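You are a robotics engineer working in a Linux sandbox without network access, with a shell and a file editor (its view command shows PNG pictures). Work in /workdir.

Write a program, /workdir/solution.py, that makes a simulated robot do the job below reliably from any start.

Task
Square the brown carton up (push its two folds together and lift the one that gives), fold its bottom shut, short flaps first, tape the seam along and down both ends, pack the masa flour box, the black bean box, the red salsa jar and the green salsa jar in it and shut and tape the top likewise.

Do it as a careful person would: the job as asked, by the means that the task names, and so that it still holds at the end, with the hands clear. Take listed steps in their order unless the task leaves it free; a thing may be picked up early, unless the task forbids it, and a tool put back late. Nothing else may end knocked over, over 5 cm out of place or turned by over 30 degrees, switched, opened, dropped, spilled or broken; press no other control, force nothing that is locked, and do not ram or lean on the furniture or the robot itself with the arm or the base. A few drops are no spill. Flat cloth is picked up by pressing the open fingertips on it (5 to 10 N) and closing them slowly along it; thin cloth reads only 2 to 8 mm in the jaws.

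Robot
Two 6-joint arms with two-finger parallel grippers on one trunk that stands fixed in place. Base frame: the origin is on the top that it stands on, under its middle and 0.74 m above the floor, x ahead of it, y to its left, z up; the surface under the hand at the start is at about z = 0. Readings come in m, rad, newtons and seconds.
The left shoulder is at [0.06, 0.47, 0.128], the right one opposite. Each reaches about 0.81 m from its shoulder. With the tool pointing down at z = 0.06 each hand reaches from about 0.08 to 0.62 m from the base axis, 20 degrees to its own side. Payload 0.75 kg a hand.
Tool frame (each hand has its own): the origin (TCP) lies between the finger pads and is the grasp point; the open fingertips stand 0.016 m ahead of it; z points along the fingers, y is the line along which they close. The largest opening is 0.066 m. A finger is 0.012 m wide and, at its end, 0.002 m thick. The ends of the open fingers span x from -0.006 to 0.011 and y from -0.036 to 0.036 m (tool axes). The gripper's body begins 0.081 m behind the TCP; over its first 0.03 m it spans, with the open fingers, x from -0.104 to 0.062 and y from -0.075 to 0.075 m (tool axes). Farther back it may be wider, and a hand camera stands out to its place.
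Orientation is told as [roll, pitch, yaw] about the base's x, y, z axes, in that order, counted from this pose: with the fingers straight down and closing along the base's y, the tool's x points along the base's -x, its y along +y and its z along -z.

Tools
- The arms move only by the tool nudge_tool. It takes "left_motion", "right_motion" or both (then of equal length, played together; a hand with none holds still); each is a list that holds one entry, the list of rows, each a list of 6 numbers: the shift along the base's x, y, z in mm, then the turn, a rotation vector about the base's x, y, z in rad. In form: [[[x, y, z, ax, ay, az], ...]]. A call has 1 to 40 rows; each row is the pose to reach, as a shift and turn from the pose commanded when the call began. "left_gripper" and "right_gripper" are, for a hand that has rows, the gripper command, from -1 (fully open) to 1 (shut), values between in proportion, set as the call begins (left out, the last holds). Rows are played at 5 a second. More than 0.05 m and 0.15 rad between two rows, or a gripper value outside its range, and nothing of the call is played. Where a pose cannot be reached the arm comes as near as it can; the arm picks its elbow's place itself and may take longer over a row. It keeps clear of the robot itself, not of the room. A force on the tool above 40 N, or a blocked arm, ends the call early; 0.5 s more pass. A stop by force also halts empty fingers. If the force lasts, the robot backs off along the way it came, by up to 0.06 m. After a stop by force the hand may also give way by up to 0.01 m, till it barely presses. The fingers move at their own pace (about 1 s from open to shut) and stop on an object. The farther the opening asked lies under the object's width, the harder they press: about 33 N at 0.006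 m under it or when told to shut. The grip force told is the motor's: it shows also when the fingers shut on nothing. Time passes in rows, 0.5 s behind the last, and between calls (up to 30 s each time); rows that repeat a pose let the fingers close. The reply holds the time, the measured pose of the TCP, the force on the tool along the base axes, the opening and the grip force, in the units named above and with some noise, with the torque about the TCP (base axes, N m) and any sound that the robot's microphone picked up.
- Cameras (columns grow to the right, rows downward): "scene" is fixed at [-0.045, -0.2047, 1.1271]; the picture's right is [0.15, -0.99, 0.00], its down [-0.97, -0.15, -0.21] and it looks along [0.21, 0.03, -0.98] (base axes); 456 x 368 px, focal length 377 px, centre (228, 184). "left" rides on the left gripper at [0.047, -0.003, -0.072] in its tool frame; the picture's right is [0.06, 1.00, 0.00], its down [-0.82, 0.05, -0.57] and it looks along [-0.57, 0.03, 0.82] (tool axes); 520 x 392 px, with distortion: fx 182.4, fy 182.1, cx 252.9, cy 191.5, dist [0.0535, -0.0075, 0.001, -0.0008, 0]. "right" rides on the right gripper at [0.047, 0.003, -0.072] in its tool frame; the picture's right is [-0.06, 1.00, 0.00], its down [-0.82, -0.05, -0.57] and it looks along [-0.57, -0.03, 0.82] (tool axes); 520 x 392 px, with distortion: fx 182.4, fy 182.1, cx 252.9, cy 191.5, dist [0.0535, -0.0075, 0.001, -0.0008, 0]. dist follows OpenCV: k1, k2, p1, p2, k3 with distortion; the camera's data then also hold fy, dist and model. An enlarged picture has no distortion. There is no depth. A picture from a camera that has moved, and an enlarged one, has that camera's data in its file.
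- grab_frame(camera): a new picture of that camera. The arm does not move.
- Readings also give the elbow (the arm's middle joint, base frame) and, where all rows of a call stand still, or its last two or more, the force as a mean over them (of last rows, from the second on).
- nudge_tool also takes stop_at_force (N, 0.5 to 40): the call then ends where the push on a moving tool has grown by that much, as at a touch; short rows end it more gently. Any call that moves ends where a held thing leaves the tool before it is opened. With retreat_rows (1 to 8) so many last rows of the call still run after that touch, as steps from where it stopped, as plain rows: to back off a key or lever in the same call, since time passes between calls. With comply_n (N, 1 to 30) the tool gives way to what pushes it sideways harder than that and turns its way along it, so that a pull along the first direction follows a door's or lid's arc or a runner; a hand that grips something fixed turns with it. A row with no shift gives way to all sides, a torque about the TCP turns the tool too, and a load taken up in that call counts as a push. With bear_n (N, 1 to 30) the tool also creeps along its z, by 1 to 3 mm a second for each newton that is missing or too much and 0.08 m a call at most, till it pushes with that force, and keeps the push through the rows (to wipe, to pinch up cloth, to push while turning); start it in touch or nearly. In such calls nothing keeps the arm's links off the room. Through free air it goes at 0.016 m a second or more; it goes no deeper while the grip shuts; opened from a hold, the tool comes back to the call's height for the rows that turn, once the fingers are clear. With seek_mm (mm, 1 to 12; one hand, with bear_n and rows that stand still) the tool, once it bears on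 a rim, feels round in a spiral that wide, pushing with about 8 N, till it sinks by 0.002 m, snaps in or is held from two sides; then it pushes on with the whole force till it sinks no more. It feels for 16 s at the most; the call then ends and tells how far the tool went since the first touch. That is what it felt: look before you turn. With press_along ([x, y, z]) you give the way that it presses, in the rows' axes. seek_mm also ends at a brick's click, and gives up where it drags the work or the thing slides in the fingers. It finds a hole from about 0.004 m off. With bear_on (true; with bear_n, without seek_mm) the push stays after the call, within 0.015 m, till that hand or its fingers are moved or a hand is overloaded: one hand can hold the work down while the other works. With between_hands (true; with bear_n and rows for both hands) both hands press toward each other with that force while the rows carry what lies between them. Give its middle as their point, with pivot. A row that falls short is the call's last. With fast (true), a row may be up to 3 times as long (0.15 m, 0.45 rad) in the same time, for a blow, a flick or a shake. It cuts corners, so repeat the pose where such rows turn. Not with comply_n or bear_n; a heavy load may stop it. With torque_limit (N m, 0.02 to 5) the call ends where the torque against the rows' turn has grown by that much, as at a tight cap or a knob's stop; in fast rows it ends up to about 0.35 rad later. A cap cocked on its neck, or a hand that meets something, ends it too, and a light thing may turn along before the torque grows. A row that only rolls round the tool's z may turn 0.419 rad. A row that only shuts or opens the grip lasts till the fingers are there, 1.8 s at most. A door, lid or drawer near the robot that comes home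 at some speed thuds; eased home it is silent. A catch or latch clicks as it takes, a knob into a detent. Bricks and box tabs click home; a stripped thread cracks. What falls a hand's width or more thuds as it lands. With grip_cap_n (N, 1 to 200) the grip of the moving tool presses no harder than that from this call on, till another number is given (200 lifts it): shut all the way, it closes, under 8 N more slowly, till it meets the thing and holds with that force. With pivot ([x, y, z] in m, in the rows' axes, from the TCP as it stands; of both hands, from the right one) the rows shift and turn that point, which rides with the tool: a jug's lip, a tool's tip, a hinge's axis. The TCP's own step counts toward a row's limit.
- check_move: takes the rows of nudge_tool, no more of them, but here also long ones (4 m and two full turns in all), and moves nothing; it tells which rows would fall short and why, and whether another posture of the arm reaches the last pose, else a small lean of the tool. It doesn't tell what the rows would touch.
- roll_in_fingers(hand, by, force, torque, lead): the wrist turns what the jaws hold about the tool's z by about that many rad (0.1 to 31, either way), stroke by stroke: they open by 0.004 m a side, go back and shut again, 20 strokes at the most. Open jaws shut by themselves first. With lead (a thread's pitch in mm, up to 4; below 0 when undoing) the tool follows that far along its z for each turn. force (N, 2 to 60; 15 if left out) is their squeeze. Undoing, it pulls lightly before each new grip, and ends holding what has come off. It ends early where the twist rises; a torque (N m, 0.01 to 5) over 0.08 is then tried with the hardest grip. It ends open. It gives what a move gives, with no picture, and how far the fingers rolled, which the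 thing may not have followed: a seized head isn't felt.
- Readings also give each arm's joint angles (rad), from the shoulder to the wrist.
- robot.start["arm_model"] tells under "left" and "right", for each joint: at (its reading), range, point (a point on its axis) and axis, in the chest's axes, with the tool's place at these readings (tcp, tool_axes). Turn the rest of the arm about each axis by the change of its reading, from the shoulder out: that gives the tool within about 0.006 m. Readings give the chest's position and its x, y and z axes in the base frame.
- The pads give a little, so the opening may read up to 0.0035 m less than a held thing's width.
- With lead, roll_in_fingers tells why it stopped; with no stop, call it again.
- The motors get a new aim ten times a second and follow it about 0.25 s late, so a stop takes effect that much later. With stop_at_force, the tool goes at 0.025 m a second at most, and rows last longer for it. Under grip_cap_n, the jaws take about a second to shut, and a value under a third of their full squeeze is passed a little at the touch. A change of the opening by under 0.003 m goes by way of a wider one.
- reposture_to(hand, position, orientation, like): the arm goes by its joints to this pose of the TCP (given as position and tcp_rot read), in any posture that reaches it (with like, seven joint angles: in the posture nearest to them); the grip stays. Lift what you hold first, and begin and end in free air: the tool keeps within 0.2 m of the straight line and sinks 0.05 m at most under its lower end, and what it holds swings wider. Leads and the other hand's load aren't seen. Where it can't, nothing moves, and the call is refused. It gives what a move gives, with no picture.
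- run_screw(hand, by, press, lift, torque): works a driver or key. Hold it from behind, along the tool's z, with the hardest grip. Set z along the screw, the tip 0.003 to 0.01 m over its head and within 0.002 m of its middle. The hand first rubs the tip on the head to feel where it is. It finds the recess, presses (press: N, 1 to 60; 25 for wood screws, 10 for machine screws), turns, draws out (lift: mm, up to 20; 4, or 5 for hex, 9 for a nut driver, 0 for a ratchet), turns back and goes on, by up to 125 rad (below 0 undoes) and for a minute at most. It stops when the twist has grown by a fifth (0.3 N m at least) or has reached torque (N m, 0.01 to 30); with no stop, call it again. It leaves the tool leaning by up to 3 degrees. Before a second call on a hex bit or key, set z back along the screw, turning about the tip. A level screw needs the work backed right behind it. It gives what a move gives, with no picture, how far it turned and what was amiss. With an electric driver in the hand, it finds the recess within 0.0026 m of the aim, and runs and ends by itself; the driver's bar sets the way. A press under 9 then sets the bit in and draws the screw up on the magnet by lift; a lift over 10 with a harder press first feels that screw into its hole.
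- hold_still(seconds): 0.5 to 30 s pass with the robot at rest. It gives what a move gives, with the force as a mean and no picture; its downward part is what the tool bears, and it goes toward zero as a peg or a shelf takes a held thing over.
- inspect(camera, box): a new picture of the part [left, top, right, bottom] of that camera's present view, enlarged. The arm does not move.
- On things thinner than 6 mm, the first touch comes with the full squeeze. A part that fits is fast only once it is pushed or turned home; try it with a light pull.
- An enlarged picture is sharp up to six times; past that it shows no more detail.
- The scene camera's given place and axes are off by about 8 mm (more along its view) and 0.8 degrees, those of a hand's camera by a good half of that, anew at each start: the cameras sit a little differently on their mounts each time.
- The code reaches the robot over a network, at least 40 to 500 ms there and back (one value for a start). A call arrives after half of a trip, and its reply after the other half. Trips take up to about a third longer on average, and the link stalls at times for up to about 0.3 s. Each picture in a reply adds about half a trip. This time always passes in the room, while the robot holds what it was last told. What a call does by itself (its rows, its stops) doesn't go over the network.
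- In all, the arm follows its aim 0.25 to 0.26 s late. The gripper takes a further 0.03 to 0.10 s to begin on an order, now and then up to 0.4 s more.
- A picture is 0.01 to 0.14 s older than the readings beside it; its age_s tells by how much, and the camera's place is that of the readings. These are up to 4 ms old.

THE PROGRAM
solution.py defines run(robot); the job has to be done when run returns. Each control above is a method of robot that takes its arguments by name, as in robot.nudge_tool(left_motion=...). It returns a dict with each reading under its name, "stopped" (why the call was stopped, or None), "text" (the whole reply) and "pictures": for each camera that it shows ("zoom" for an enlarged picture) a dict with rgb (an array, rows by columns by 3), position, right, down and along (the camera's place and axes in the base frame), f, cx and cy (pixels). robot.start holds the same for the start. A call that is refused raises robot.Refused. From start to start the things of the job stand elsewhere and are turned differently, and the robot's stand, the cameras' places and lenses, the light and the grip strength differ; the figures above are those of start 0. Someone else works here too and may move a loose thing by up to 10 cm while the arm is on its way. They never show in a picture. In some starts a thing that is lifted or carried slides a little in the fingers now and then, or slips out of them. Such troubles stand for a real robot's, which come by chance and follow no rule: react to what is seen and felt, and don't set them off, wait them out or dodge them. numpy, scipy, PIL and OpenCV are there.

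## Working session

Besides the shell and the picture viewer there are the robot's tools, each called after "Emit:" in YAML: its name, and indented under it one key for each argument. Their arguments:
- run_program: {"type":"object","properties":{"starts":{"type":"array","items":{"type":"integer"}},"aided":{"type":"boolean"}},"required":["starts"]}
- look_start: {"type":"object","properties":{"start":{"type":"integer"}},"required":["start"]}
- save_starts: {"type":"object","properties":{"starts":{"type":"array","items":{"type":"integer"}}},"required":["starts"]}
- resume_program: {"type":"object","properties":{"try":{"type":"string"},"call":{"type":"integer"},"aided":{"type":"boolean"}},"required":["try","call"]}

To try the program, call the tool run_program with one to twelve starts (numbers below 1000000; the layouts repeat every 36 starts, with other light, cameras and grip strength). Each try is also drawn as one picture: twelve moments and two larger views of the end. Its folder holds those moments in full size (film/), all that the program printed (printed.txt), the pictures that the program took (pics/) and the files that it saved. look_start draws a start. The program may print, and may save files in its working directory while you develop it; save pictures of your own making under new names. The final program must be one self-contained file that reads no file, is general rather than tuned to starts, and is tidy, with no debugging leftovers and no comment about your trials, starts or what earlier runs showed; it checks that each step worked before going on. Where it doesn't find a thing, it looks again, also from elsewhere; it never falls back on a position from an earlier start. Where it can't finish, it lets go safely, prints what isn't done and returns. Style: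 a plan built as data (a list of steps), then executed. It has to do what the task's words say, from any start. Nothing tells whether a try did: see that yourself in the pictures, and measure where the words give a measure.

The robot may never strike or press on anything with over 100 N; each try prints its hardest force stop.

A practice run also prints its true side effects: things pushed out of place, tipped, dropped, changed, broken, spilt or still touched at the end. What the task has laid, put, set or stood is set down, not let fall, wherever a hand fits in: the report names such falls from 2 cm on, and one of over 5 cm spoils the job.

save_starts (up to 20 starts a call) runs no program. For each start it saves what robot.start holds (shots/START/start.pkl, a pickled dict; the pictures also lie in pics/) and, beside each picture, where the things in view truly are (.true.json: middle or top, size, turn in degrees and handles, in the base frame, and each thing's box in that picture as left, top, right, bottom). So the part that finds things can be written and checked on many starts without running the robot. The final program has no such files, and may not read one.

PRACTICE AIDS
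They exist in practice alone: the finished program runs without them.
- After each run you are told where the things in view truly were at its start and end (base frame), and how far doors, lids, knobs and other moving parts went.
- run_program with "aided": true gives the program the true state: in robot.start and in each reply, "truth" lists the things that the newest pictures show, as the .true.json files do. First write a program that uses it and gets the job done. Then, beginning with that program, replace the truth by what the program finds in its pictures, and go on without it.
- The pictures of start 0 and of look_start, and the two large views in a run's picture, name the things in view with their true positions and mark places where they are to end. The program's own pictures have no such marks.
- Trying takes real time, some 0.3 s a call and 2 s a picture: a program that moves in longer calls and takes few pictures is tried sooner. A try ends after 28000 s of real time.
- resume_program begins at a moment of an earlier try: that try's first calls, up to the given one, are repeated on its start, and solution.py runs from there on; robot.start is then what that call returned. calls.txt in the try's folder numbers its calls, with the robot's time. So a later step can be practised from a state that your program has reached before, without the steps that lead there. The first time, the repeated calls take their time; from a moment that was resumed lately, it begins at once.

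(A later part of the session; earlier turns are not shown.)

View /workdir/tmp/a.png

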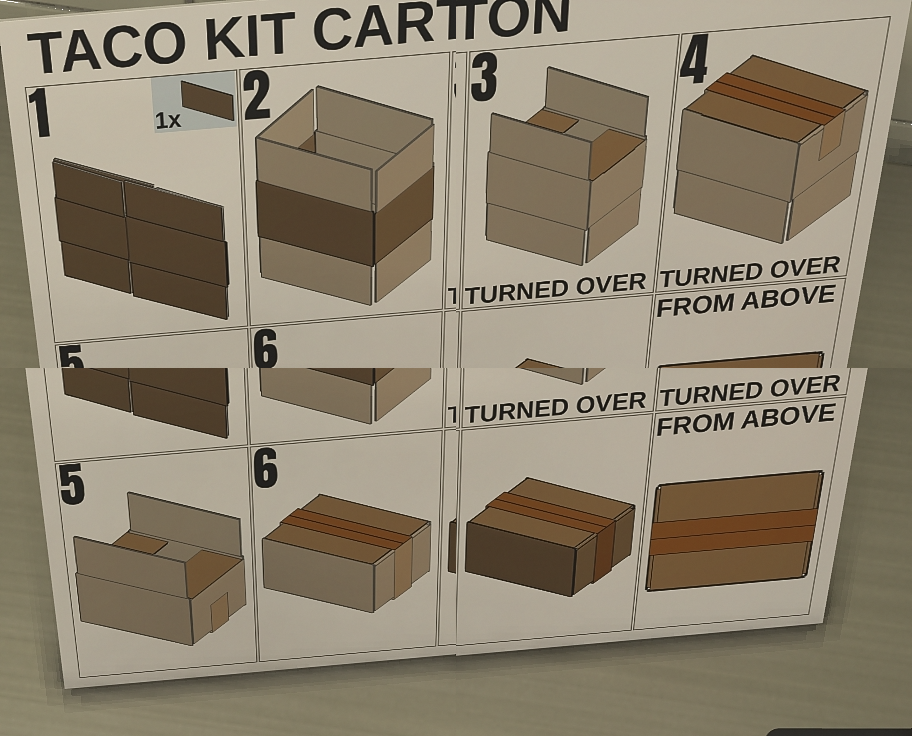

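View /workdir/tmp/b.png

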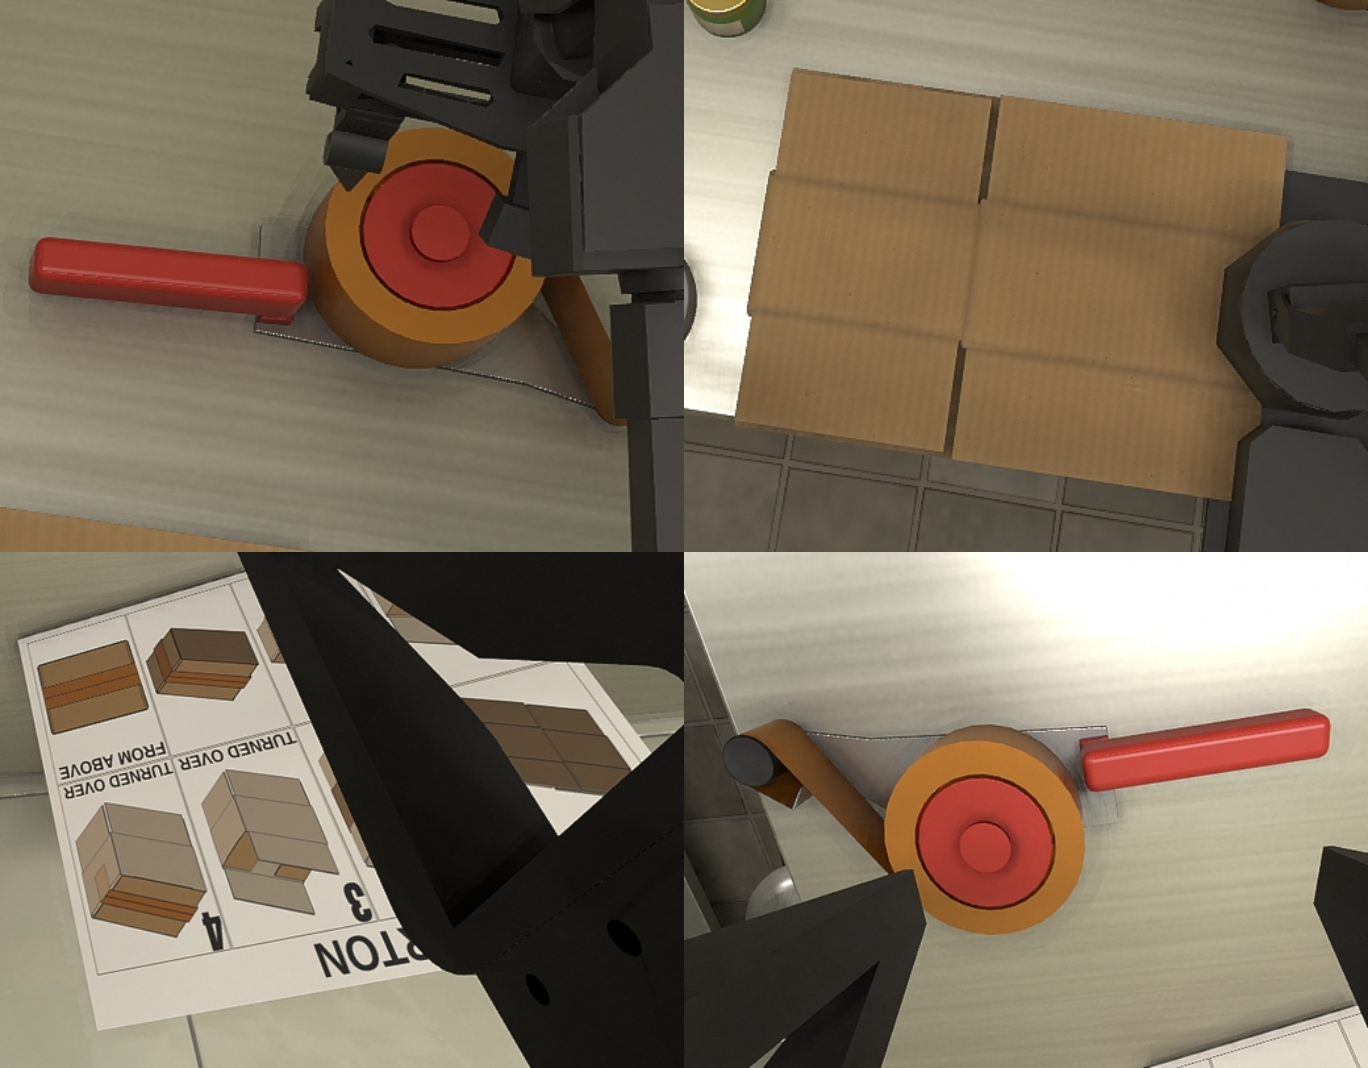

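View /workdir/runs/003_start0/film.png

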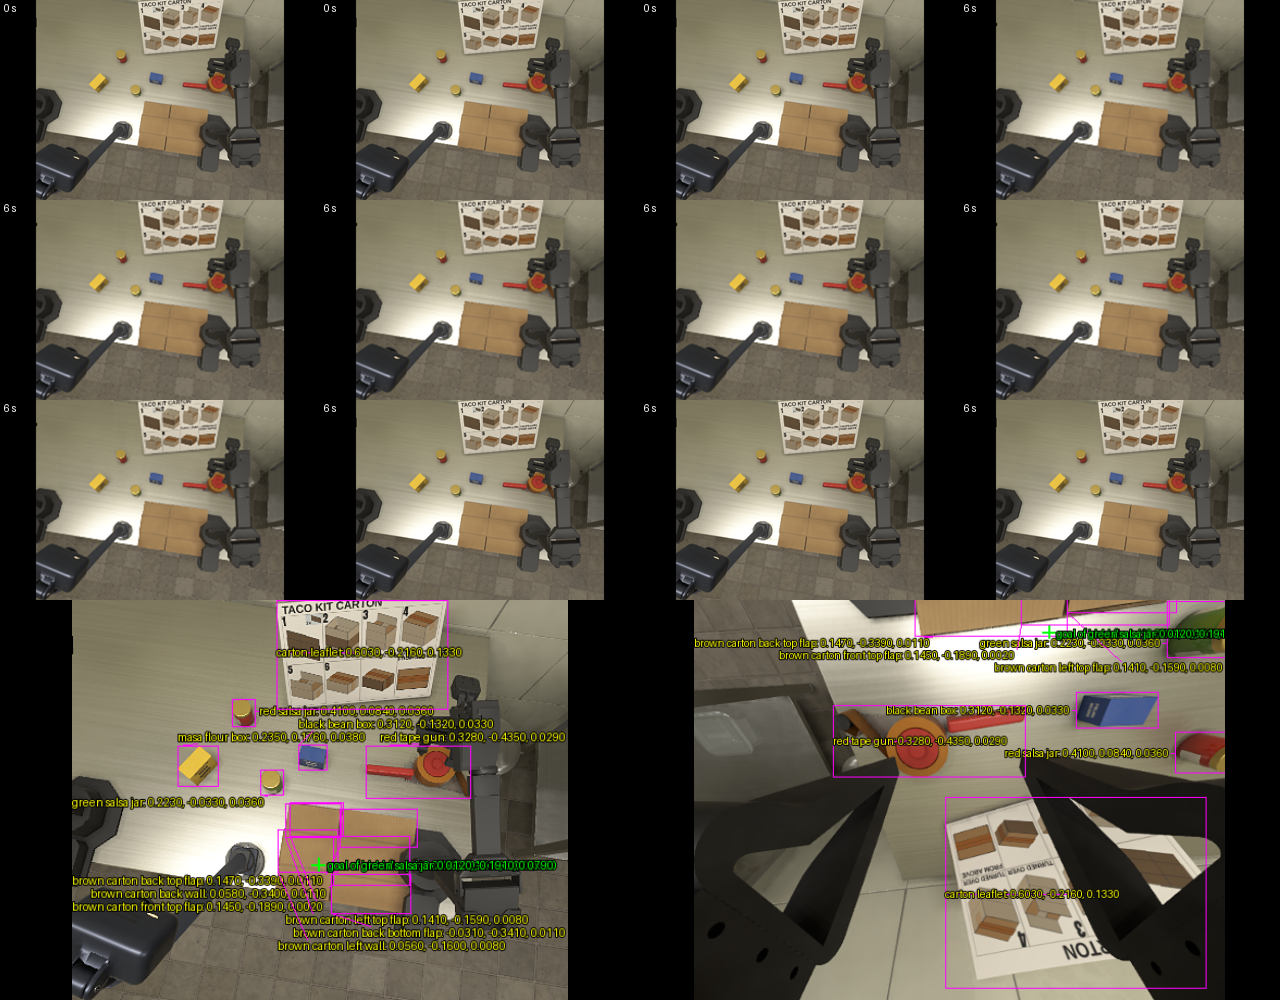

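```bash
cd /workdir; python3 -c "
import json, numpy as np
for s in range(18):
    T={}
    for c in ['scene','left','right']:
        for t in json.load(open(f'shots/{s}/pics/000_{c}.true.json'))['things']: T[t['name']]=t
    print(s, '| '.join(f\"{n.split()[0]} {T[n]['centre'][:2]} {T[n]['yaw']:.0f}\" for n in ['masa flour box','black bean box','red salsa jar','green salsa jar'] if n in T))
    g=T.get('red tape gun'); print('    gun',g['centre'],g['yaw'],g['size'],g['handles'],' leaflet',T['carton leaflet']['centre'],T['carton leaflet']['yaw'])
    i=T.get('brown carton inside'); print('    inside',i['top'],i['size'],i['yaw'], [ (n[13:],t['pivot']) for n,t in T.items() if 'wall' in n], [T[n]['size'] for n in ['masa flour box','black bean box','red salsa jar']] if s<4 else '')
"; head -c 3000 runs/003_start0/printed.txt
```

```text
0 masa [0.235, 0.176] 149| black [0.312, -0.132] 86| red [0.41, 0.084] 130| green [0.223, -0.033] 179
    gun [0.328, -0.435, 0.029] -87.0 [0.307, 0.125, 0.058] [[0.305, -0.343, 0.029]]  leaflet [0.603, -0.216, 0.133] -76.0
    inside [0.012, -0.191, 0.079] [0.198, 0.138] -89.0 [('back wall', [0.059, -0.445, 0.009]), ('left wall', [0.057, -0.235, 0.009])] [[0.085, 0.045, 0.075], [0.07, 0.04, 0.065], [0.054, 0.054, 0.072]]
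1 masa [0.305, 0.028] 100| black [0.22, -0.069] -131| red [0.389, -0.048] -157| green [0.091, -0.072] 159
    gun [0.324, -0.428, 0.029] -88.0 [0.307, 0.125, 0.058] [[0.304, -0.335, 0.029]]  leaflet [0.599, -0.258, 0.133] -105.0
    inside [0.049, -0.234, 0.079] [0.198, 0.138] -90.0 [('back wall', [0.096, -0.488, 0.009])] [[0.085, 0.045, 0.075], [0.07, 0.04, 0.065], [0.054, 0.054, 0.072]]
2 masa [0.356, -0.048] 67| black [0.381, -0.15] -172| red [0.148, 0.049] -126| green [0.227, -0.07] -19
    gun [0.315, -0.444, 0.029] -86.0 [0.307, 0.125, 0.058] [[0.291, -0.352, 0.029]]  leaflet [0.531, -0.3, 0.133] -90.0
[{'name': 'masa flour box', 'centre': [0.235, 0.176, 0.038], 'size': [0.085, 0.045, 0.075], 'yaw': 149.0, 'tilt': 0, 'foot_top_z': [0.0, 0.075]}, {'name': 'brown carton inside', 'top': [0.012, -0.191, 0.079], 'size': [0.198, 0.138], 'yaw': -89.0}, {'name': 'black bean box', 'centre': [0.312, -0.132, 0.033], 'size': [0.07, 0.04, 0.065], 'yaw': 86.0, 'tilt': 0, 'foot_top_z': [0.0, 0.065]}, {'name': 'red salsa jar', 'centre': [0.41, 0.084, 0.036], 'size': [0.054, 0.054, 0.072], 'yaw': 130.0, 'tilt': 0, 'foot_top_z': [0.0, 0.072]}, {'name': 'green salsa jar', 'centre': [0.223, -0.033, 0.036], 'size': [0.054, 0.054, 0.072], 'yaw': 179.0, 'tilt': 0, 'foot_top_z': [0.0, 0.072]}, {'name': 'red tape gun', 'centre': [0.328, -0.435, 0.029], 'size': [0.307, 0.125, 0.058], 'yaw': -87.0, 'tilt': 0, 'foot_top_z': [0.0, 0.058], 'handles': [[0.305, -0.343, 0.029]]}, {'name': 'brown carton back top flap', 'centre': [0.147, -0.339, 0.011], 'handles': [[0.177, -0.339, 0.011]], 'moves': 'turns', 'axis': [-0.01, 1.0, 0.0], 'pivot': [0.109, -0.34, 0.011], 'now': 0.0, 'shut_open': [90.0, 0.0]}, {'name': 'brown carton back wall', 'centre': [0.058, -0.34, 0.011], 'moves': 'turns', 'axis': [-1.0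, -0.01, 0.0], 'pivot': [0.059, -0.445, 0.009], 'now': 178.0, 'shut_open': [90.0, 0.0]}, {'name': 'brown carton front top flap', 'centre': [0.145, -0.189, 0.002], 'handles': [[0.175, -0.189, 0.002]], 'moves': 'turns', 'axis': [0.01, -1.0, 0.0], 'pivot': [0.107, -0.19, 0.002], 'now': 0.0, 'shut_open': [90.0, 0.0]}, {'name': 'brown carton left top flap', 'centre': [0.141, -0.159, 0.008], 'handles': [[0.171, -0.159, 0.008]], 'moves': 'turns', 'axis': [-0.01, 1.0, -0.03], 'pivot': [0.103, -0.16, 0.008], 'now': 0.0, 'shut_open': [90.0, 0.0]}, {'name': 'brown carton back bottom flap', 'centre': [-0.031, -0.341, 0.011], 'handles': [[-0.06, -0.376, 0.011]], 'moves': 'turns', 'axis': [0.01, -1.0, 0.0], 'pivot': [0.007, -0.341, 0.011], 'now': 0.0, 'shut_open': [90.0, 0.0]}, {'name': 'carton leaflet', 'centre': [0.603, -0.216, 0.133], 'size': [0.42, 0.193, 0.265], 'yaw': -76.0, 'tilt': 0, 'foot_top_z': [0.0, 0.265]}, {'name': 'brown carton left wall', 'centre': [0.056, -0.16, 0.008], 'moves': 'turns', 'axis': [-1.0, -0.01, 0.0], 'pivot': [0.057, -0.235, 0.009], 'now': 2.0, 'shut_open': [90.0, 0.0]}]
{'stopped': None, 'text': '2.90 times; it has an f, cx and cy of its own', '2.90 times; it has an f, cx and cy of its own': '', 'truth': [{'name': 'masa flour box', 'centre': [0.235, 0.176, 0.038], 'size': [0.085, 0.045, 0.075], 'yaw': 149.0, 'tilt': 0, 'foot_top_z': [0.0, 0.075]}, {'name': 'brown carton inside', 'top': [0.012, -0.191, 0.079], 'size': [0.198, 0.138], 'yaw': -89.0}, {'name': 'black bean box', 'centre': [0.312, -0.132, 0.033], 'size': [0.07, 0.04, 0.065], 'yaw': 86.0, 'tilt': 0, 'foot_top_z': [0.0, 0.065]}, {'name': 'red salsa jar', 'centre': [0.41, 0.084, 0.036], 'size': [0.054, 0.054, 0.072], 'yaw': 130.0, 'tilt': 0, 'foot_top_z': [0.0, 0.072]}, {'name': 'green salsa jar',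 'centre'Traceback (most recent call last):
  File "<string>", line 9, in <module>
    i=T.get('brown carton inside'); print('    inside',i['top'],i['size'],i['yaw'], [ (n[13:],t['pivot']) for n,t in T.items() if 'wall' in n], [T[n]['size'] for n in ['masa flour box','black bean box','red salsa jar']] if s<4 else '')
                                                       ~^^^^^^^
TypeError: 'NoneType' object is not subscriptable
```

View /workdir/tmp/m2.png

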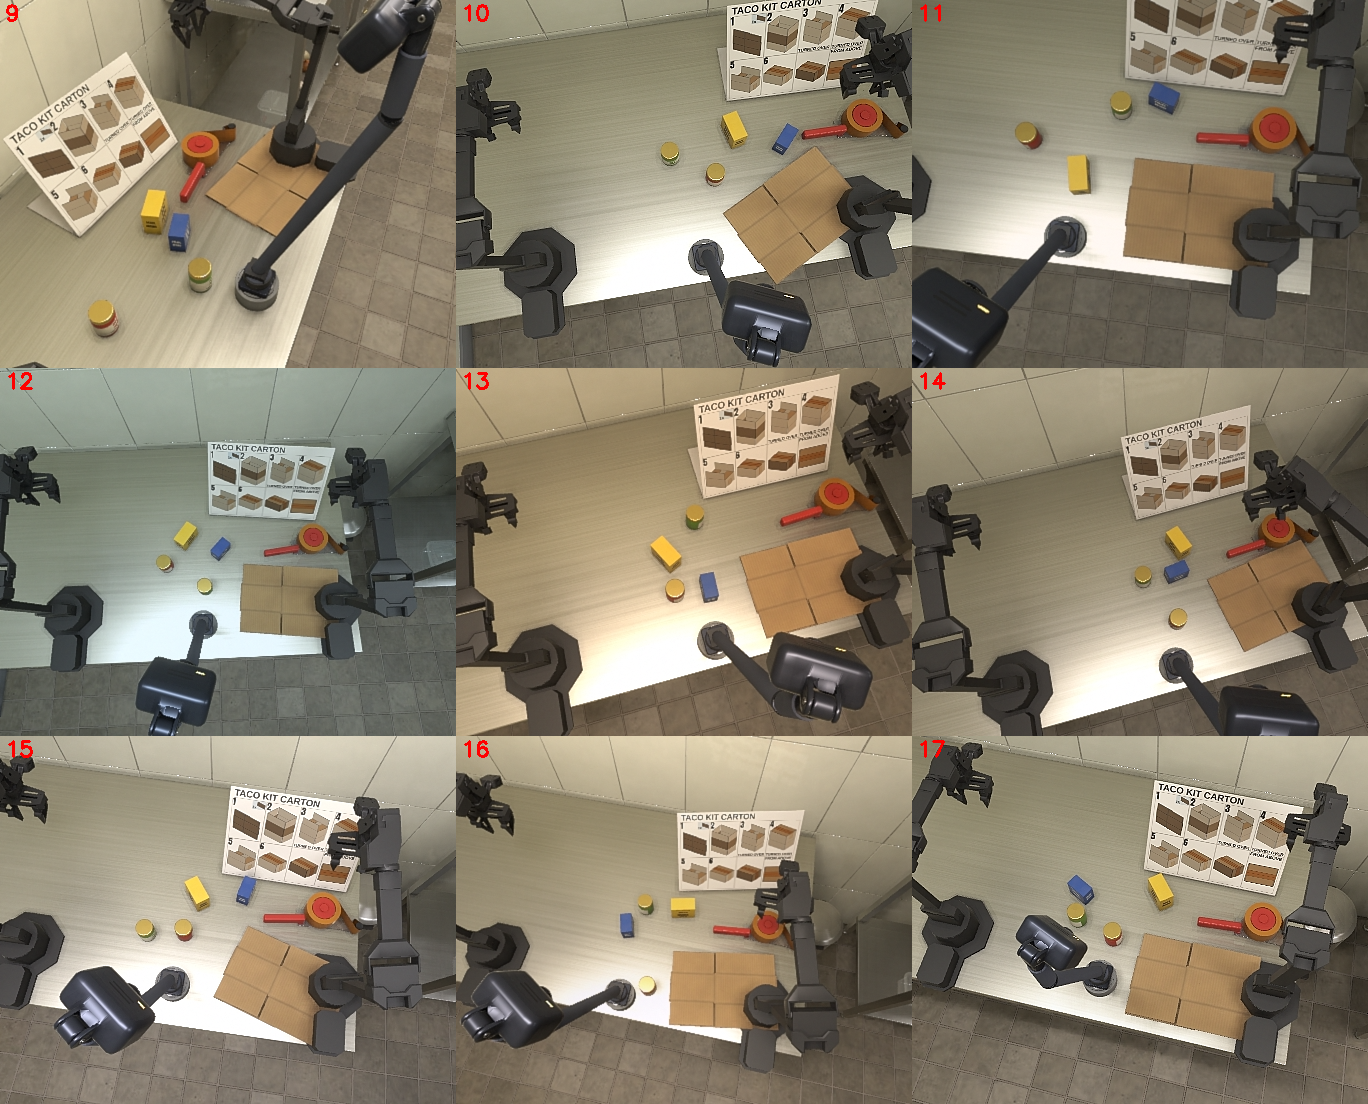

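```bash
cd /workdir; python3 -c "
import json, numpy as np
for s in range(18):
    T={}
    for c in ['scene','left','right']:
        for t in json.load(open(f'shots/{s}/pics/000_{c}.true.json'))['things']: T[t['name']]=t
    print(s, '| '.join(f\"{n.split()[0]} {T[n]['centre'][:2]} {T[n]['yaw']:.0f}\" for n in ['masa flour box','black bean box','red salsa jar','green salsa jar'] if n in T))
    g=T.get('red tape gun'); print('    gun',g['centre'],g['yaw'],g['size'],g['handles'],' leaflet',T['carton leaflet']['centre'],T['carton leaflet']['yaw'])
    i=T.get('brown carton inside',{}); print('    inside',i.get('top'),i.get('size'),i.get('yaw'), [ (n[13:],t['pivot']) for n,t in T.items() if 'wall' in n], [n for n in T if 'carton' not in n and n not in ['masa flour box','black bean box','red salsa jar','green salsa jar','red tape gun']])
"
```

```text
0 masa [0.235, 0.176] 149| black [0.312, -0.132] 86| red [0.41, 0.084] 130| green [0.223, -0.033] 179
    gun [0.328, -0.435, 0.029] -87.0 [0.307, 0.125, 0.058] [[0.305, -0.343, 0.029]]  leaflet [0.603, -0.216, 0.133] -76.0
    inside [0.012, -0.191, 0.079] [0.198, 0.138] -89.0 [('back wall', [0.059, -0.445, 0.009]), ('left wall', [0.057, -0.235, 0.009])] []
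1 masa [0.305, 0.028] 100| black [0.22, -0.069] -131| red [0.389, -0.048] -157| green [0.091, -0.072] 159
    gun [0.324, -0.428, 0.029] -88.0 [0.307, 0.125, 0.058] [[0.304, -0.335, 0.029]]  leaflet [0.599, -0.258, 0.133] -105.0
    inside [0.049, -0.234, 0.079] [0.198, 0.138] -90.0 [('back wall', [0.096, -0.488, 0.009])] []
2 masa [0.356, -0.048] 67| black [0.381, -0.15] -172| red [0.148, 0.049] -126| green [0.227, -0.07] -19
    gun [0.315, -0.444, 0.029] -86.0 [0.307, 0.125, 0.058] [[0.291, -0.352, 0.029]]  leaflet [0.531, -0.3, 0.133] -90.0
    inside None None None [('back wall', [0.097, -0.5, 0.009]), ('left wall', [0.097, -0.29, 0.009])] []
3 masa [0.143, 0.043] 114| black [0.375, -0.117] 21| red [0.267, -0.12] 112| green [0.283, 0.009] 46
    gun [0.316, -0.372, 0.029] -87.0 [0.307, 0.125, 0.058] [[0.294, -0.28, 0.029]]  leaflet [0.553, -0.331, 0.133] -83.0
    inside [0.004, -0.229, 0.079] [0.198, 0.138] -73.0 [('back wall', [0.121, -0.459, 0.009]), ('left wall', [0.06, -0.258, 0.009])] []
4 masa [0.286, -0.074] 124| black [0.337, -0.205] -3| red [0.184, 0.087] 50| green [0.148, -0.031] -75
    gun [0.315, -0.444, 0.029] -86.0 [0.307, 0.125, 0.058] [[0.291, -0.352, 0.029]]  leaflet [0.531, -0.3, 0.133] -90.0
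    inside [0.052, -0.245, 0.079] [0.198, 0.138] -90.0 [('back wall', [0.097, -0.5, 0.009]), ('left wall', [0.097, -0.29, 0.009])] []
5 masa [0.368, -0.031] 176| black [0.268, -0.114] -87| red [0.17, -0.062] 157| green [0.231, 0.181] 60
    gun [0.312, -0.425, 0.029] -90.0 [0.307, 0.125, 0.058] [[0.295, -0.332, 0.029]]  leaflet [0.574, -0.317, 0.133] -108.0
    inside [0.029, -0.248, 0.079] [0.198, 0.138] -75.0 [('back wall', [0.137, -0.483, 0.009]), ('left wall', [0.084, -0.28, 0.009])] []
6 masa [0.25, -0.184] -104| black [0.305, -0.28] -4| red [0.148, 0.073] 179| green [0.015, -0.109] -179
    gun [0.278, -0.497, 0.029] -81.0 [0.307, 0.125, 0.058] [[0.246, -0.407, 0.029]]  leaflet [0.479, -0.291, 0.133] -89.0
    inside [0.002, -0.263, 0.079] [0.198, 0.138] -95.0 [('left wall', [0.042, -0.312, 0.009]), ('back wall', [0.023, -0.521, 0.009])] []
7 masa [0.375, -0.082] -3| black [0.379, -0.235] 15| red [0.129, -0.061] 149| green [0.202, 0.059] 43
    gun [0.315, -0.443, 0.029] -86.0 [0.307, 0.125, 0.058] [[0.291, -0.351, 0.029]]  leaflet [0.531, -0.3, 0.133] -90.0
    inside [0.052, -0.245, 0.079] [0.198, 0.138] -90.0 [('back wall', [0.097, -0.5, 0.009])] []
8 masa [0.27, -0.059] 112| black [0.366, -0.194] -143| red [0.309, 0.135] -109| green [0.165, -0.07] 145
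    gun [0.341, -0.451, 0.029] -85.0 [0.307, 0.125, 0.058] [[0.315, -0.359, 0.029]]  leaflet [0.572, -0.201, 0.133] -85.0
    inside [0.06, -0.249, 0.079] [0.198, 0.138] -81.0 [('back wall', [0.143, -0.494, 0.009]), ('left wall', [0.111, -0.286, 0.009])] []
9 masa [0.312, -0.094] 106| black [0.226, -0.063] 106| red [0.272, 0.205] -78| green [0.127, 0.03] -82
    gun [0.293, -0.318, 0.029] -87.0 [0.307, 0.125, 0.058] [[0.272, -0.226, 0.029]]  leaflet [0.525, -0.193, 0.133] -99.0
    inside [0.042, -0.279, 0.079] [0.198, 0.138] -105.0 [('back wall', [0.02, -0.537, 0.009])] []
10 masa [0.359, -0.151] 12| black [0.305, -0.298] 138| red [0.23, -0.07] -20| green [0.317, 0.051] -78
    gun [0.325, -0.51, 0.029] -91.0 [0.307, 0.125, 0.058] [[0.31, -0.416, 0.029]]  leaflet [0.56, -0.367, 0.133] -92.0
    inside [0.011, -0.241, 0.079] [0.198, 0.138] -64.0 [('back wall', [0.163, -0.45, 0.009])] []
11 masa [0.154, -0.014] -169| black [0.379, -0.199] -109| red [0.24, 0.128] 148| green [0.346, -0.094] 7
    gun [0.315, -0.443, 0.029] -86.0 [0.307, 0.125, 0.058] [[0.291, -0.351, 0.029]]  leaflet [0.531, -0.3, 0.133] -90.0
    inside [0.052, -0.245, 0.079] [0.198, 0.138] -90.0 [('back wall', [0.097, -0.5, 0.009])] []
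12 masa [0.329, 0.057] -37| black [0.274, -0.071] -43| red [0.225, 0.136] -159| green [0.134, -0.01] 113
    gun [0.286, -0.384, 0.029] -83.0 [0.307, 0.125, 0.058] [[0.258, -0.293, 0.029]]  leaflet [0.502, -0.249, 0.133] -96.0
    inside [0.04, -0.238, 0.079] [0.198, 0.138] -96.0 [('back wall', [0.056, -0.496, 0.009]), ('left wall', [0.08, -0.287, 0.009])] []
13 masa [0.271, 0.071] -153| black [0.146, -0.022] -4| red [0.16, 0.073] 17| green [0.366, -0.041] 48
    gun [0.315, -0.443, 0.029] -86.0 [0.307, 0.125, 0.058] [[0.291, -0.351, 0.029]]  leaflet [0.531, -0.3, 0.133] -90.0
    inside [0.052, -0.245, 0.079] [0.198, 0.138] -90.0 [('back wall', [0.097, -0.5, 0.009]), ('left wall', [0.097, -0.29, 0.009])] []
14 masa [0.369, -0.117] -162| black [0.276, -0.084] -82| red [0.128, -0.043] -152| green [0.286, 0.024] -35
    gun [0.319, -0.416, 0.029] -86.0 [0.307, 0.125, 0.058] [[0.295, -0.324, 0.029]]  leaflet [0.609, -0.216, 0.133] -88.0
    inside [0.081, -0.305, 0.079] [0.198, 0.138] -82.0 [('left wall', [0.131, -0.343, 0.009]), ('back wall', [0.161, -0.551, 0.009])] []
15 masa [0.293, -0.026] 36| black [0.33, -0.18] 165| red [0.167, -0.005] 108| green [0.149, 0.11] -12
    gun [0.284, -0.395, 0.029] -82.0 [0.307, 0.125, 0.058] [[0.253, -0.305, 0.029]]  leaflet [0.485, -0.303, 0.133] -91.0
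    inside [0.028, -0.247, 0.079] [0.198, 0.138] -108.0 [('back wall', [-0.007, -0.503, 0.009]), ('left wall', [0.057, -0.303, 0.009])] []
16 masa [0.346, -0.14] 103| black [0.239, 0.041] -162| red [0.044, -0.085] -89| green [0.331, -0.004] 170
    gun [0.325, -0.411, 0.029] -84.0 [0.307, 0.125, 0.058] [[0.297, -0.321, 0.029]]  leaflet [0.571, -0.289, 0.133] -76.0
    inside [0.038, -0.266, 0.079] [0.198, 0.138] -81.0 [('back wall', [0.123, -0.51, 0.009]), ('left wall', [0.09, -0.303, 0.009])] []
17 masa [0.302, -0.113] 38| black [0.257, 0.129] 61| red [0.136, -0.005] 74| green [0.171, 0.116] -176
    gun [0.265, -0.393, 0.029] -86.0 [0.307, 0.125, 0.058] [[0.241, -0.301, 0.029]]  leaflet [0.481, -0.25, 0.133] -90.0
    inside [0.002, -0.195, 0.079] [0.198, 0.138] -90.0 [] []
```

```bash
cd /workdir; cat > solution.py <<'E'
import os, time, sys
import numpy as np
def run(robot):
    print(os.getcwd(), os.listdir('.'), os.path.exists('/workdir/tmp'), sys.version, os.cpu_count())
    t=time.time()
    r=robot.nudge_tool(left_motion=[[[0,-20*i,0,0,0,0] for i in range(1,11)]], left_gripper=1)
    print(time.time()-t, r.keys(), type(r['pictures']), list(r['pictures'].keys()))
    print(r['text'])
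    t=time.time()
    r=robot.nudge_tool(left_motion=[[[0,0,0,0,0,0]]*3])
    print(time.time()-t, r['text'])
    t=time.time()
    r=robot.hold_still(seconds=1)
    print(time.time()-t, r['text'])
    t=time.time()
    r=robot.grab_frame(camera='left')
    print(time.time()-t, r['text'], r.keys())
    t=time.time()
    r=robot.nudge_tool(left_motion=[[[0,0,-10*i,0,0,0] for i in range(1,33)]], stop_at_force=8)
    print(time.time()-t, r['text'])
    r=robot.nudge_tool(left_motion=[[[0,0,0,0,0,0]]*3])
    print(time.time()-t, r['text'])
    r=robot.nudge_tool(left_motion=[[[0,0,10*i,0,0,0] for i in range(1,11)]])
    print(time.time()-t, r['text'])
    r=robot.check_move(left_motion=[[[0,-600,0,0,0,0]]])
    print(r['text'])
    t=time.time()
    r=robot.hold_still(seconds=20)
    print(time.time()-t, r['text'])
E
```

```text
(no output)
```

Emit:
run_program:
  starts: [0]

```text
start 0: the program ran to its end; ended at 35 s after 9 calls; force stops 0; side effects: none; picture: runs/004_start0/film.png
truly, at the start (base frame, m): masa flour box middle [0.235, 0.176, 0.038], turned 149.0 degrees; brown carton inside top [0.012, -0.191, 0.079], turned -89.0 degrees; black bean box middle [0.312, -0.132, 0.033], turned 86.0 degrees; red salsa jar middle [0.41, 0.084, 0.036], turned 130.0 degrees; green salsa jar middle [0.223, -0.033, 0.036], turned 179.0 degrees; red tape gun middle [0.328, -0.435, 0.029], turned -87.0 degrees; brown carton back top flap middle [0.147, -0.339, 0.011], turned to 0.0 degrees (shut 90.0, open 0.0); brown carton back wall middle [0.058, -0.34, 0.011], turned to 178.0 degrees (shut 90.0, open 0.0); brown carton front top flap middle [0.145, -0.189, 0.002], turned to 0.0 degrees (shut 90.0, open 0.0); brown carton left top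 flap middle [0.141, -0.159, 0.008], turned to 0.0 degrees (shut 90.0, open 0.0); brown carton back bottom flap middle [-0.031, -0.341, 0.011], turned to 0.0 degrees (shut 90.0, open 0.0); carton leaflet middle [0.603, -0.216, 0.133], turned -76.0 degrees; brown carton left wall middle [0.056, -0.16, 0.008], turned to 2.0 degrees (shut 90.0, open 0.0)
truly, at the end (base frame, m): masa flour box middle [0.235, 0.176, 0.038], turned 149.0 degrees; brown carton inside top [0.012, -0.191, 0.079], turned -89.0 degrees; black bean box middle [0.312, -0.132, 0.033], turned 86.0 degrees; red salsa jar middle [0.41, 0.084, 0.036], turned 130.0 degrees; green salsa jar middle [0.223, -0.033, 0.036], turned 179.0 degrees; red tape gun middle [0.328, -0.435, 0.029], turned -87.0 degrees; brown carton back top flap middle [0.147, -0.339, 0.011], turned to 0.0 degrees (shut 90.0, open 0.0); brown carton back wall middle [0.058, -0.34, 0.011], turned to 178.0 degrees (shut 90.0, open 0.0); brown carton front top flap middle [0.145, -0.189, 0.002], turned to 0.0 degrees (shut 90.0, open 0.0); brown carton left top flap middle [0.141, -0.159, 0.008], turned to 0.0 degrees (shut 90.0, open 0.0); brown carton back bottom flap middle [-0.031, -0.341, 0.011], turned to 0.0 degrees (shut 90.0, open 0.0); carton leaflet middle [0.603, -0.216, 0.133], turned -76.0 degrees; brown carton left wall middle [0.056, -0.16, 0.008], turned to 2.0 degrees (shut 90.0, open 0.0)
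truly, parts that move: brown carton back top flap turns from 90 (shut) to 0 (open) degrees: 0 at the start, 0 to 0 on the way, 0 at the end; brown carton back wall turns from 90 (shut) to 0 (open) degrees: 178 at the start, 178 to 178 on the way, 178 at the end; brown carton front top flap turns from 90 (shut) to 0 (open) degrees: 0 at the start, 0 to 0 on the way, 0 at the end; brown carton left top flap turns from 90 (shut) to 0 (open) degrees: 0 at the start, 0 to 0 on the way, 0 at the end; brown carton back bottom flap turns from 90 (shut) to 0 (open) degrees: 0 at the start, 0 to 0 on the way, 0 at the end; brown carton left wall turns from 90 (shut) to 0 (open) degrees: 2 at the start, 2 to 2 on the way, 2 at the end
799, 0.527]
left_elbow: [0.1468, 0.4159, 0.413]
right_position: [0.2775, -0.4156, 0.3002]
right_tcp_rot: [-0.009, 0.016, 0.0]
right_wrist_force: [0.6, -0.5, 0.8]
right_mean force: [0.97, -0.15, 0.53]
right_wrist_torque: [0.03, 0.05, 0.02]
right_finger_gap: 0.0659
right_grasp_force: 0.0
right_joint angles: [0.248, -0.405, 0.0, 1.731, -0.003, 1.833, 0.246]
right_elbow: [-0.0033, -0.4862, 0.4268]
left joints allow a turn about the tool's z of: [3.491, -2.443]
chest position: [0.0001, 0.0001, 0.128]
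chest axes: [[1.0, 0.0, 0.0], [0.0, 1.0, 0.0], [0.0, 0.0, 1.0]]
3.724956750869751 clock: 13.3
left_position: [0.3969, 0.27, 0.3657]
left_tcp_rot: [0.01, 0.017, -0.009]
left_wrist_force: [-9.0, 6.2, -10.1]
left_wrist_torque: [-0.03, -0.09, -0.04]
left_finger_gap: 0.0
left_grasp_force: 25.0
left_joint angles: [0.536, 0.314, 0.0, 0.654, 0.0, 2.196, 0.527]
left_elbow: [0.1866, 0.3966, 0.3982]
left hand out of reach, approached as far as the arm can: row 9 (row 9: joint 5 at its end (1 is at the shoulder); short by 0.004 m and 0.0 rad)
right_position: [0.2775, -0.4156, 0.3002]
right_tcp_rot: [-0.009, 0.016, 0.0]
right_wrist_force: [2.0, -1.0, 1.1]
right_wrist_torque: [0.06, 0.04, 0.03]
right_finger_gap: 0.0659
right_grasp_force: 0.1
right_joint angles: [0.248, -0.405, 0.0, 1.731, -0.003, 1.833, 0.246]
right_elbow: [-0.0016, -0.4837, 0.4262]
left joints allow a turn about the tool's z of: [3.491, -2.443]
chest position: [0.0001, 0.0001, 0.128]
chest axes: [[1.0, 0.0, 0.0], [0.0, 1.0, 0.0], [0.0, 0.0, 1.0]]
left hand would fall short: row 1 (row 1: joint 5 at its end (1 is at the shoulder); short by 0.59 m and 0.0 rad; no clear posture reaches the last pose from here)
9.209064483642578 clock: 34.7
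left_position: [0.3974, 0.2694, 0.3667]
left_tcp_rot: [0.009, 0.016, -0.009]
left_wrist_force: [-2.8, 2.1, -3.8]
left_mean force: [-5.67, 3.56, -5.66]
left_wrist_torque: [-0.02, -0.06, 0.01]
left_finger_gap: 0.0
left_grasp_force: 24.8
left_joint angles: [0.538, 0.319, 0.0, 0.639, 0.0, 2.201, 0.529]
left_elbow: [0.1901, 0.3942, 0.3941]
right_position: [0.2774, -0.4156, 0.3003]
right_tcp_rot: [-0.009, 0.014, 0.002]
right_wrist_force: [1.2, 0.2, 1.0]
right_mean force: [0.5, -0.05, 0.25]
right_wrist_torque: [0.02, 0.0, 0.01]
right_finger_gap: 0.0659
right_grasp_force: 0.0
right_joint angles: [0.248, -0.405, 0.0, 1.731, -0.005, 1.833, 0.246]
right_elbow: [-0.0016, -0.4837, 0.4262]
chest position: [0.0001, 0.0001, 0.128]
chest axes: [[1.0, 0.0, 0.0], [0.0, 1.0, 0.0], [0.0, 0.0, 1.0]]
```

```bash
cd /workdir; grep -v -E "^right_|^chest|elbow|torque" runs/004_start0/printed.txt; ls runs/004_start0/pics; cat runs/004_start0/calls.txt
```

```text
/workdir/runs/004_start0 ['.link', 'solution.py', 'printed.txt', 'pics'] True 3.13.15 (main, Aug  5 2026, 12:25:43) [GCC 15.3.0] 2
clock: 2.8
left_position: [0.3949, 0.2717, 0.292]
left_tcp_rot: [0.012, 0.019, -0.007]
left_wrist_force: [-7.0, 5.2, -5.0]
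left_finger_gap: 0.0
left_grasp_force: 24.9
left_joint angles: [0.536, 0.15, 0.0, 1.164, 0.0, 1.85, 0.525]
left joints allow a turn about the tool's z of: [3.491, -2.443]
0.9103665351867676 clock: 4.3
left_position: [0.3951, 0.2715, 0.2923]
left_tcp_rot: [0.012, 0.017, -0.007]
left_wrist_force: [-7.0, 5.0, -5.2]
left_mean force: [-7.12, 4.92, -5.53]
left_finger_gap: 0.0
left_grasp_force: 25.2
left_joint angles: [0.536, 0.15, 0.0, 1.162, 0.0, 1.85, 0.527]
left joints allow a turn about the tool's z of: [3.491, -2.443]
0.9588477611541748 clock: 6.2
left_position: [0.3952, 0.2714, 0.2925]
left_tcp_rot: [0.011, 0.017, -0.007]
left_wrist_force: [-5.9, 4.5, -5.1]
left_mean force: [-6.21, 4.43, -5.15]
left_finger_gap: 0.0
left_grasp_force: 25.3
left_joint angles: [0.536, 0.15, 0.0, 1.162, 0.0, 1.85, 0.527]
1.085747241973877 taken dict_keys(['stopped', 'text', 'taken', 'pictures'])
1.1425185203552246 clock: 8.8
left_position: [0.397, 0.27, 0.2748]
left_tcp_rot: [0.016, 0.026, -0.007]
left_wrist_force: [-3.7, 1.5, -4.0]
left_finger_gap: 0.0
left_grasp_force: 25.1
left_joint angles: [0.536, 0.15, 0.0, 1.223, 0.0, 1.799, 0.527]
left joints allow a turn about the tool's z of: [3.491, -2.443]
stopped in row 3 (left hand): the force on the tool changed by as much as was asked; the commanded pose now lies on the row's line, as far along as the tool got
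2.0219504833221436 clock: 10.4
left_position: [0.3969, 0.27, 0.2752]
left_tcp_rot: [0.016, 0.026, -0.007]
left_wrist_force: [-2.9, 1.7, -4.4]
left_mean force: [-3.55, 2.6, -4.9]
left_finger_gap: 0.0
left_grasp_force: 25.5
left_joint angles: [0.536, 0.15, 0.0, 1.222, 0.0, 1.799, 0.527]
left joints allow a turn about the tool's z of: [3.491, -2.443]
3.724956750869751 clock: 13.3
left_position: [0.3969, 0.27, 0.3657]
left_tcp_rot: [0.01, 0.017, -0.009]
left_wrist_force: [-9.0, 6.2, -10.1]
left_finger_gap: 0.0
left_grasp_force: 25.0
left_joint angles: [0.536, 0.314, 0.0, 0.654, 0.0, 2.196, 0.527]
left hand out of reach, approached as far as the arm can: row 9 (row 9: joint 5 at its end (1 is at the shoulder); short by 0.004 m and 0.0 rad)
left joints allow a turn about the tool's z of: [3.491, -2.443]
left hand would fall short: row 1 (row 1: joint 5 at its end (1 is at the shoulder); short by 0.59 m and 0.0 rad; no clear posture reaches the last pose from here)
9.209064483642578 clock: 34.7
left_position: [0.3974, 0.2694, 0.3667]
left_tcp_rot: [0.009, 0.016, -0.009]
left_wrist_force: [-2.8, 2.1, -3.8]
left_mean force: [-5.67, 3.56, -5.66]
left_finger_gap: 0.0
left_grasp_force: 24.8
left_joint angles: [0.538, 0.319, 0.0, 0.639, 0.0, 2.201, 0.529]
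000_left.json
000_left.png
000_right.json
000_right.png
000_scene.json
000_scene.png
005_left.json
005_left.png
1 2.8 s nudge_tool
2 4.3 s nudge_tool
3 6.2 s hold_still
4 6.7 s grab_frame
5 8.8 s nudge_tool
6 10.4 s nudge_tool
7 13.3 s nudge_tool
8 13.8 s check_move
9 34.7 s hold_still
```

```bash
mkdir -p /workdir/dev; cd /workdir/dev; cat > kin.py <<'E'
import numpy as np
from scipy.spatial.transform import Rotation as Rot

DOWN = np.diag([-1.0, 1.0, -1.0])
X, Y, Z = np.eye(3)
SIDES = ('left', 'right')


def vec(*a):
    return np.array(a, float)


def unit(v):
    v = np.asarray(v, float)
    return v / np.linalg.norm(v)


def rot(axis, angle):
    return Rot.from_rotvec(np.asarray(axis, float) * angle).as_matrix()


def rotvec(R):
    return Rot.from_matrix(R).as_rotvec()


def pose(p, R=None):
    T = np.eye(4)
    T[:3, 3] = p
    if R is not None:
        T[:3, :3] = R
    return T


def inv(T):
    return pose(-T[:3, :3].T @ T[:3, 3], T[:3, :3].T)


def at(T, p):
    return np.asarray(p, float) @ T[:3, :3].T + T[:3, 3]


def aim(z, back):
    """Tool axes with the fingers along z and the hand camera on the side of `back`."""
    z = unit(z)
    x = unit(np.asarray(back, float) - z * np.dot(back, z))
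    return np.column_stack([x, np.cross(z, x), z])


def blend(A, B, t):
    R = Rot.from_rotvec(rotvec(B[:3, :3] @ A[:3, :3].T) * t).as_matrix() @ A[:3, :3]
    return pose(A[:3, 3] + (B[:3, 3] - A[:3, 3]) * t, R)


def gap(A, B):
    return np.linalg.norm(A[:3, 3] - B[:3, 3]), np.linalg.norm(rotvec(A[:3, :3] @ B[:3, :3].T))
E
cd /workdir; python3 -c "
import pickle, numpy as np, sys
sys.path.insert(0,'dev')
from kin import *
np.set_printoptions(precision=4,suppress=True)
for s in range(3):
  d=pickle.load(open(f'shots/{s}/start.pkl','rb'))
  for side in SIDES:
    m=d['arm_model'][side]
    P=np.array(m['point']);A=np.array(m['axis']);q=np.array(m['at'])
    T=pose(m['tcp'],np.array(m['tool_axes']).T)
    for j in range(6,-1,-1):
        if j==2: continue
        R=rot(unit(A[j]),-q[j]); M=pose(P[j]-R@P[j],R)
        T=M@T; P[j+1:]=at(M,P[j+1:]); A[j+1:]=A[j+1:]@R.T
    print(side,'\n',np.hstack([P,A]),'\n',T[:3]) if s==0 else print(T[:3,3])
"
```

```text
left 
 [[ 0.06    0.47   -0.048   0.      0.     -1.    ]
 [ 0.06    0.47    0.      0.0001  1.      0.    ]
 [ 0.06    0.47    0.      0.      0.      0.    ]
 [ 0.1196  0.47    0.3001  0.0001  1.      0.    ]
 [ 0.1197  0.4699  0.5     0.     -0.     -1.    ]
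 [ 0.1196  0.47    0.6     0.0002  1.     -0.    ]
 [ 0.1196  0.47    0.7047  0.     -0.0001 -1.    ]] 
 [[ 1.      0.0009 -0.0008  0.1195]
 [-0.001   1.      0.0001  0.47  ]
 [ 0.0008  0.      1.      0.7997]]
right 
 [[ 0.06   -0.47   -0.048   0.      0.      1.    ]
 [ 0.06   -0.47    0.     -0.      1.      0.    ]
 [ 0.06   -0.47    0.      0.      0.      0.    ]
 [ 0.1196 -0.47    0.3    -0.      1.     -0.    ]
 [ 0.1196 -0.47    0.5    -0.0001 -0.      1.    ]
 [ 0.1196 -0.47    0.6     0.      1.      0.    ]
 [ 0.1196 -0.47    0.7048 -0.0002 -0.0001  1.    ]] 
 [[ 1.     -0.0008 -0.001   0.1194]
 [ 0.0008  1.     -0.0001 -0.47  ]
 [ 0.001   0.0001  1.      0.7998]]
[0.1195 0.47   0.7998]
[ 0.1194 -0.47    0.7997]
[0.1195 0.47   0.7997]
[ 0.1195 -0.47    0.7998]
```

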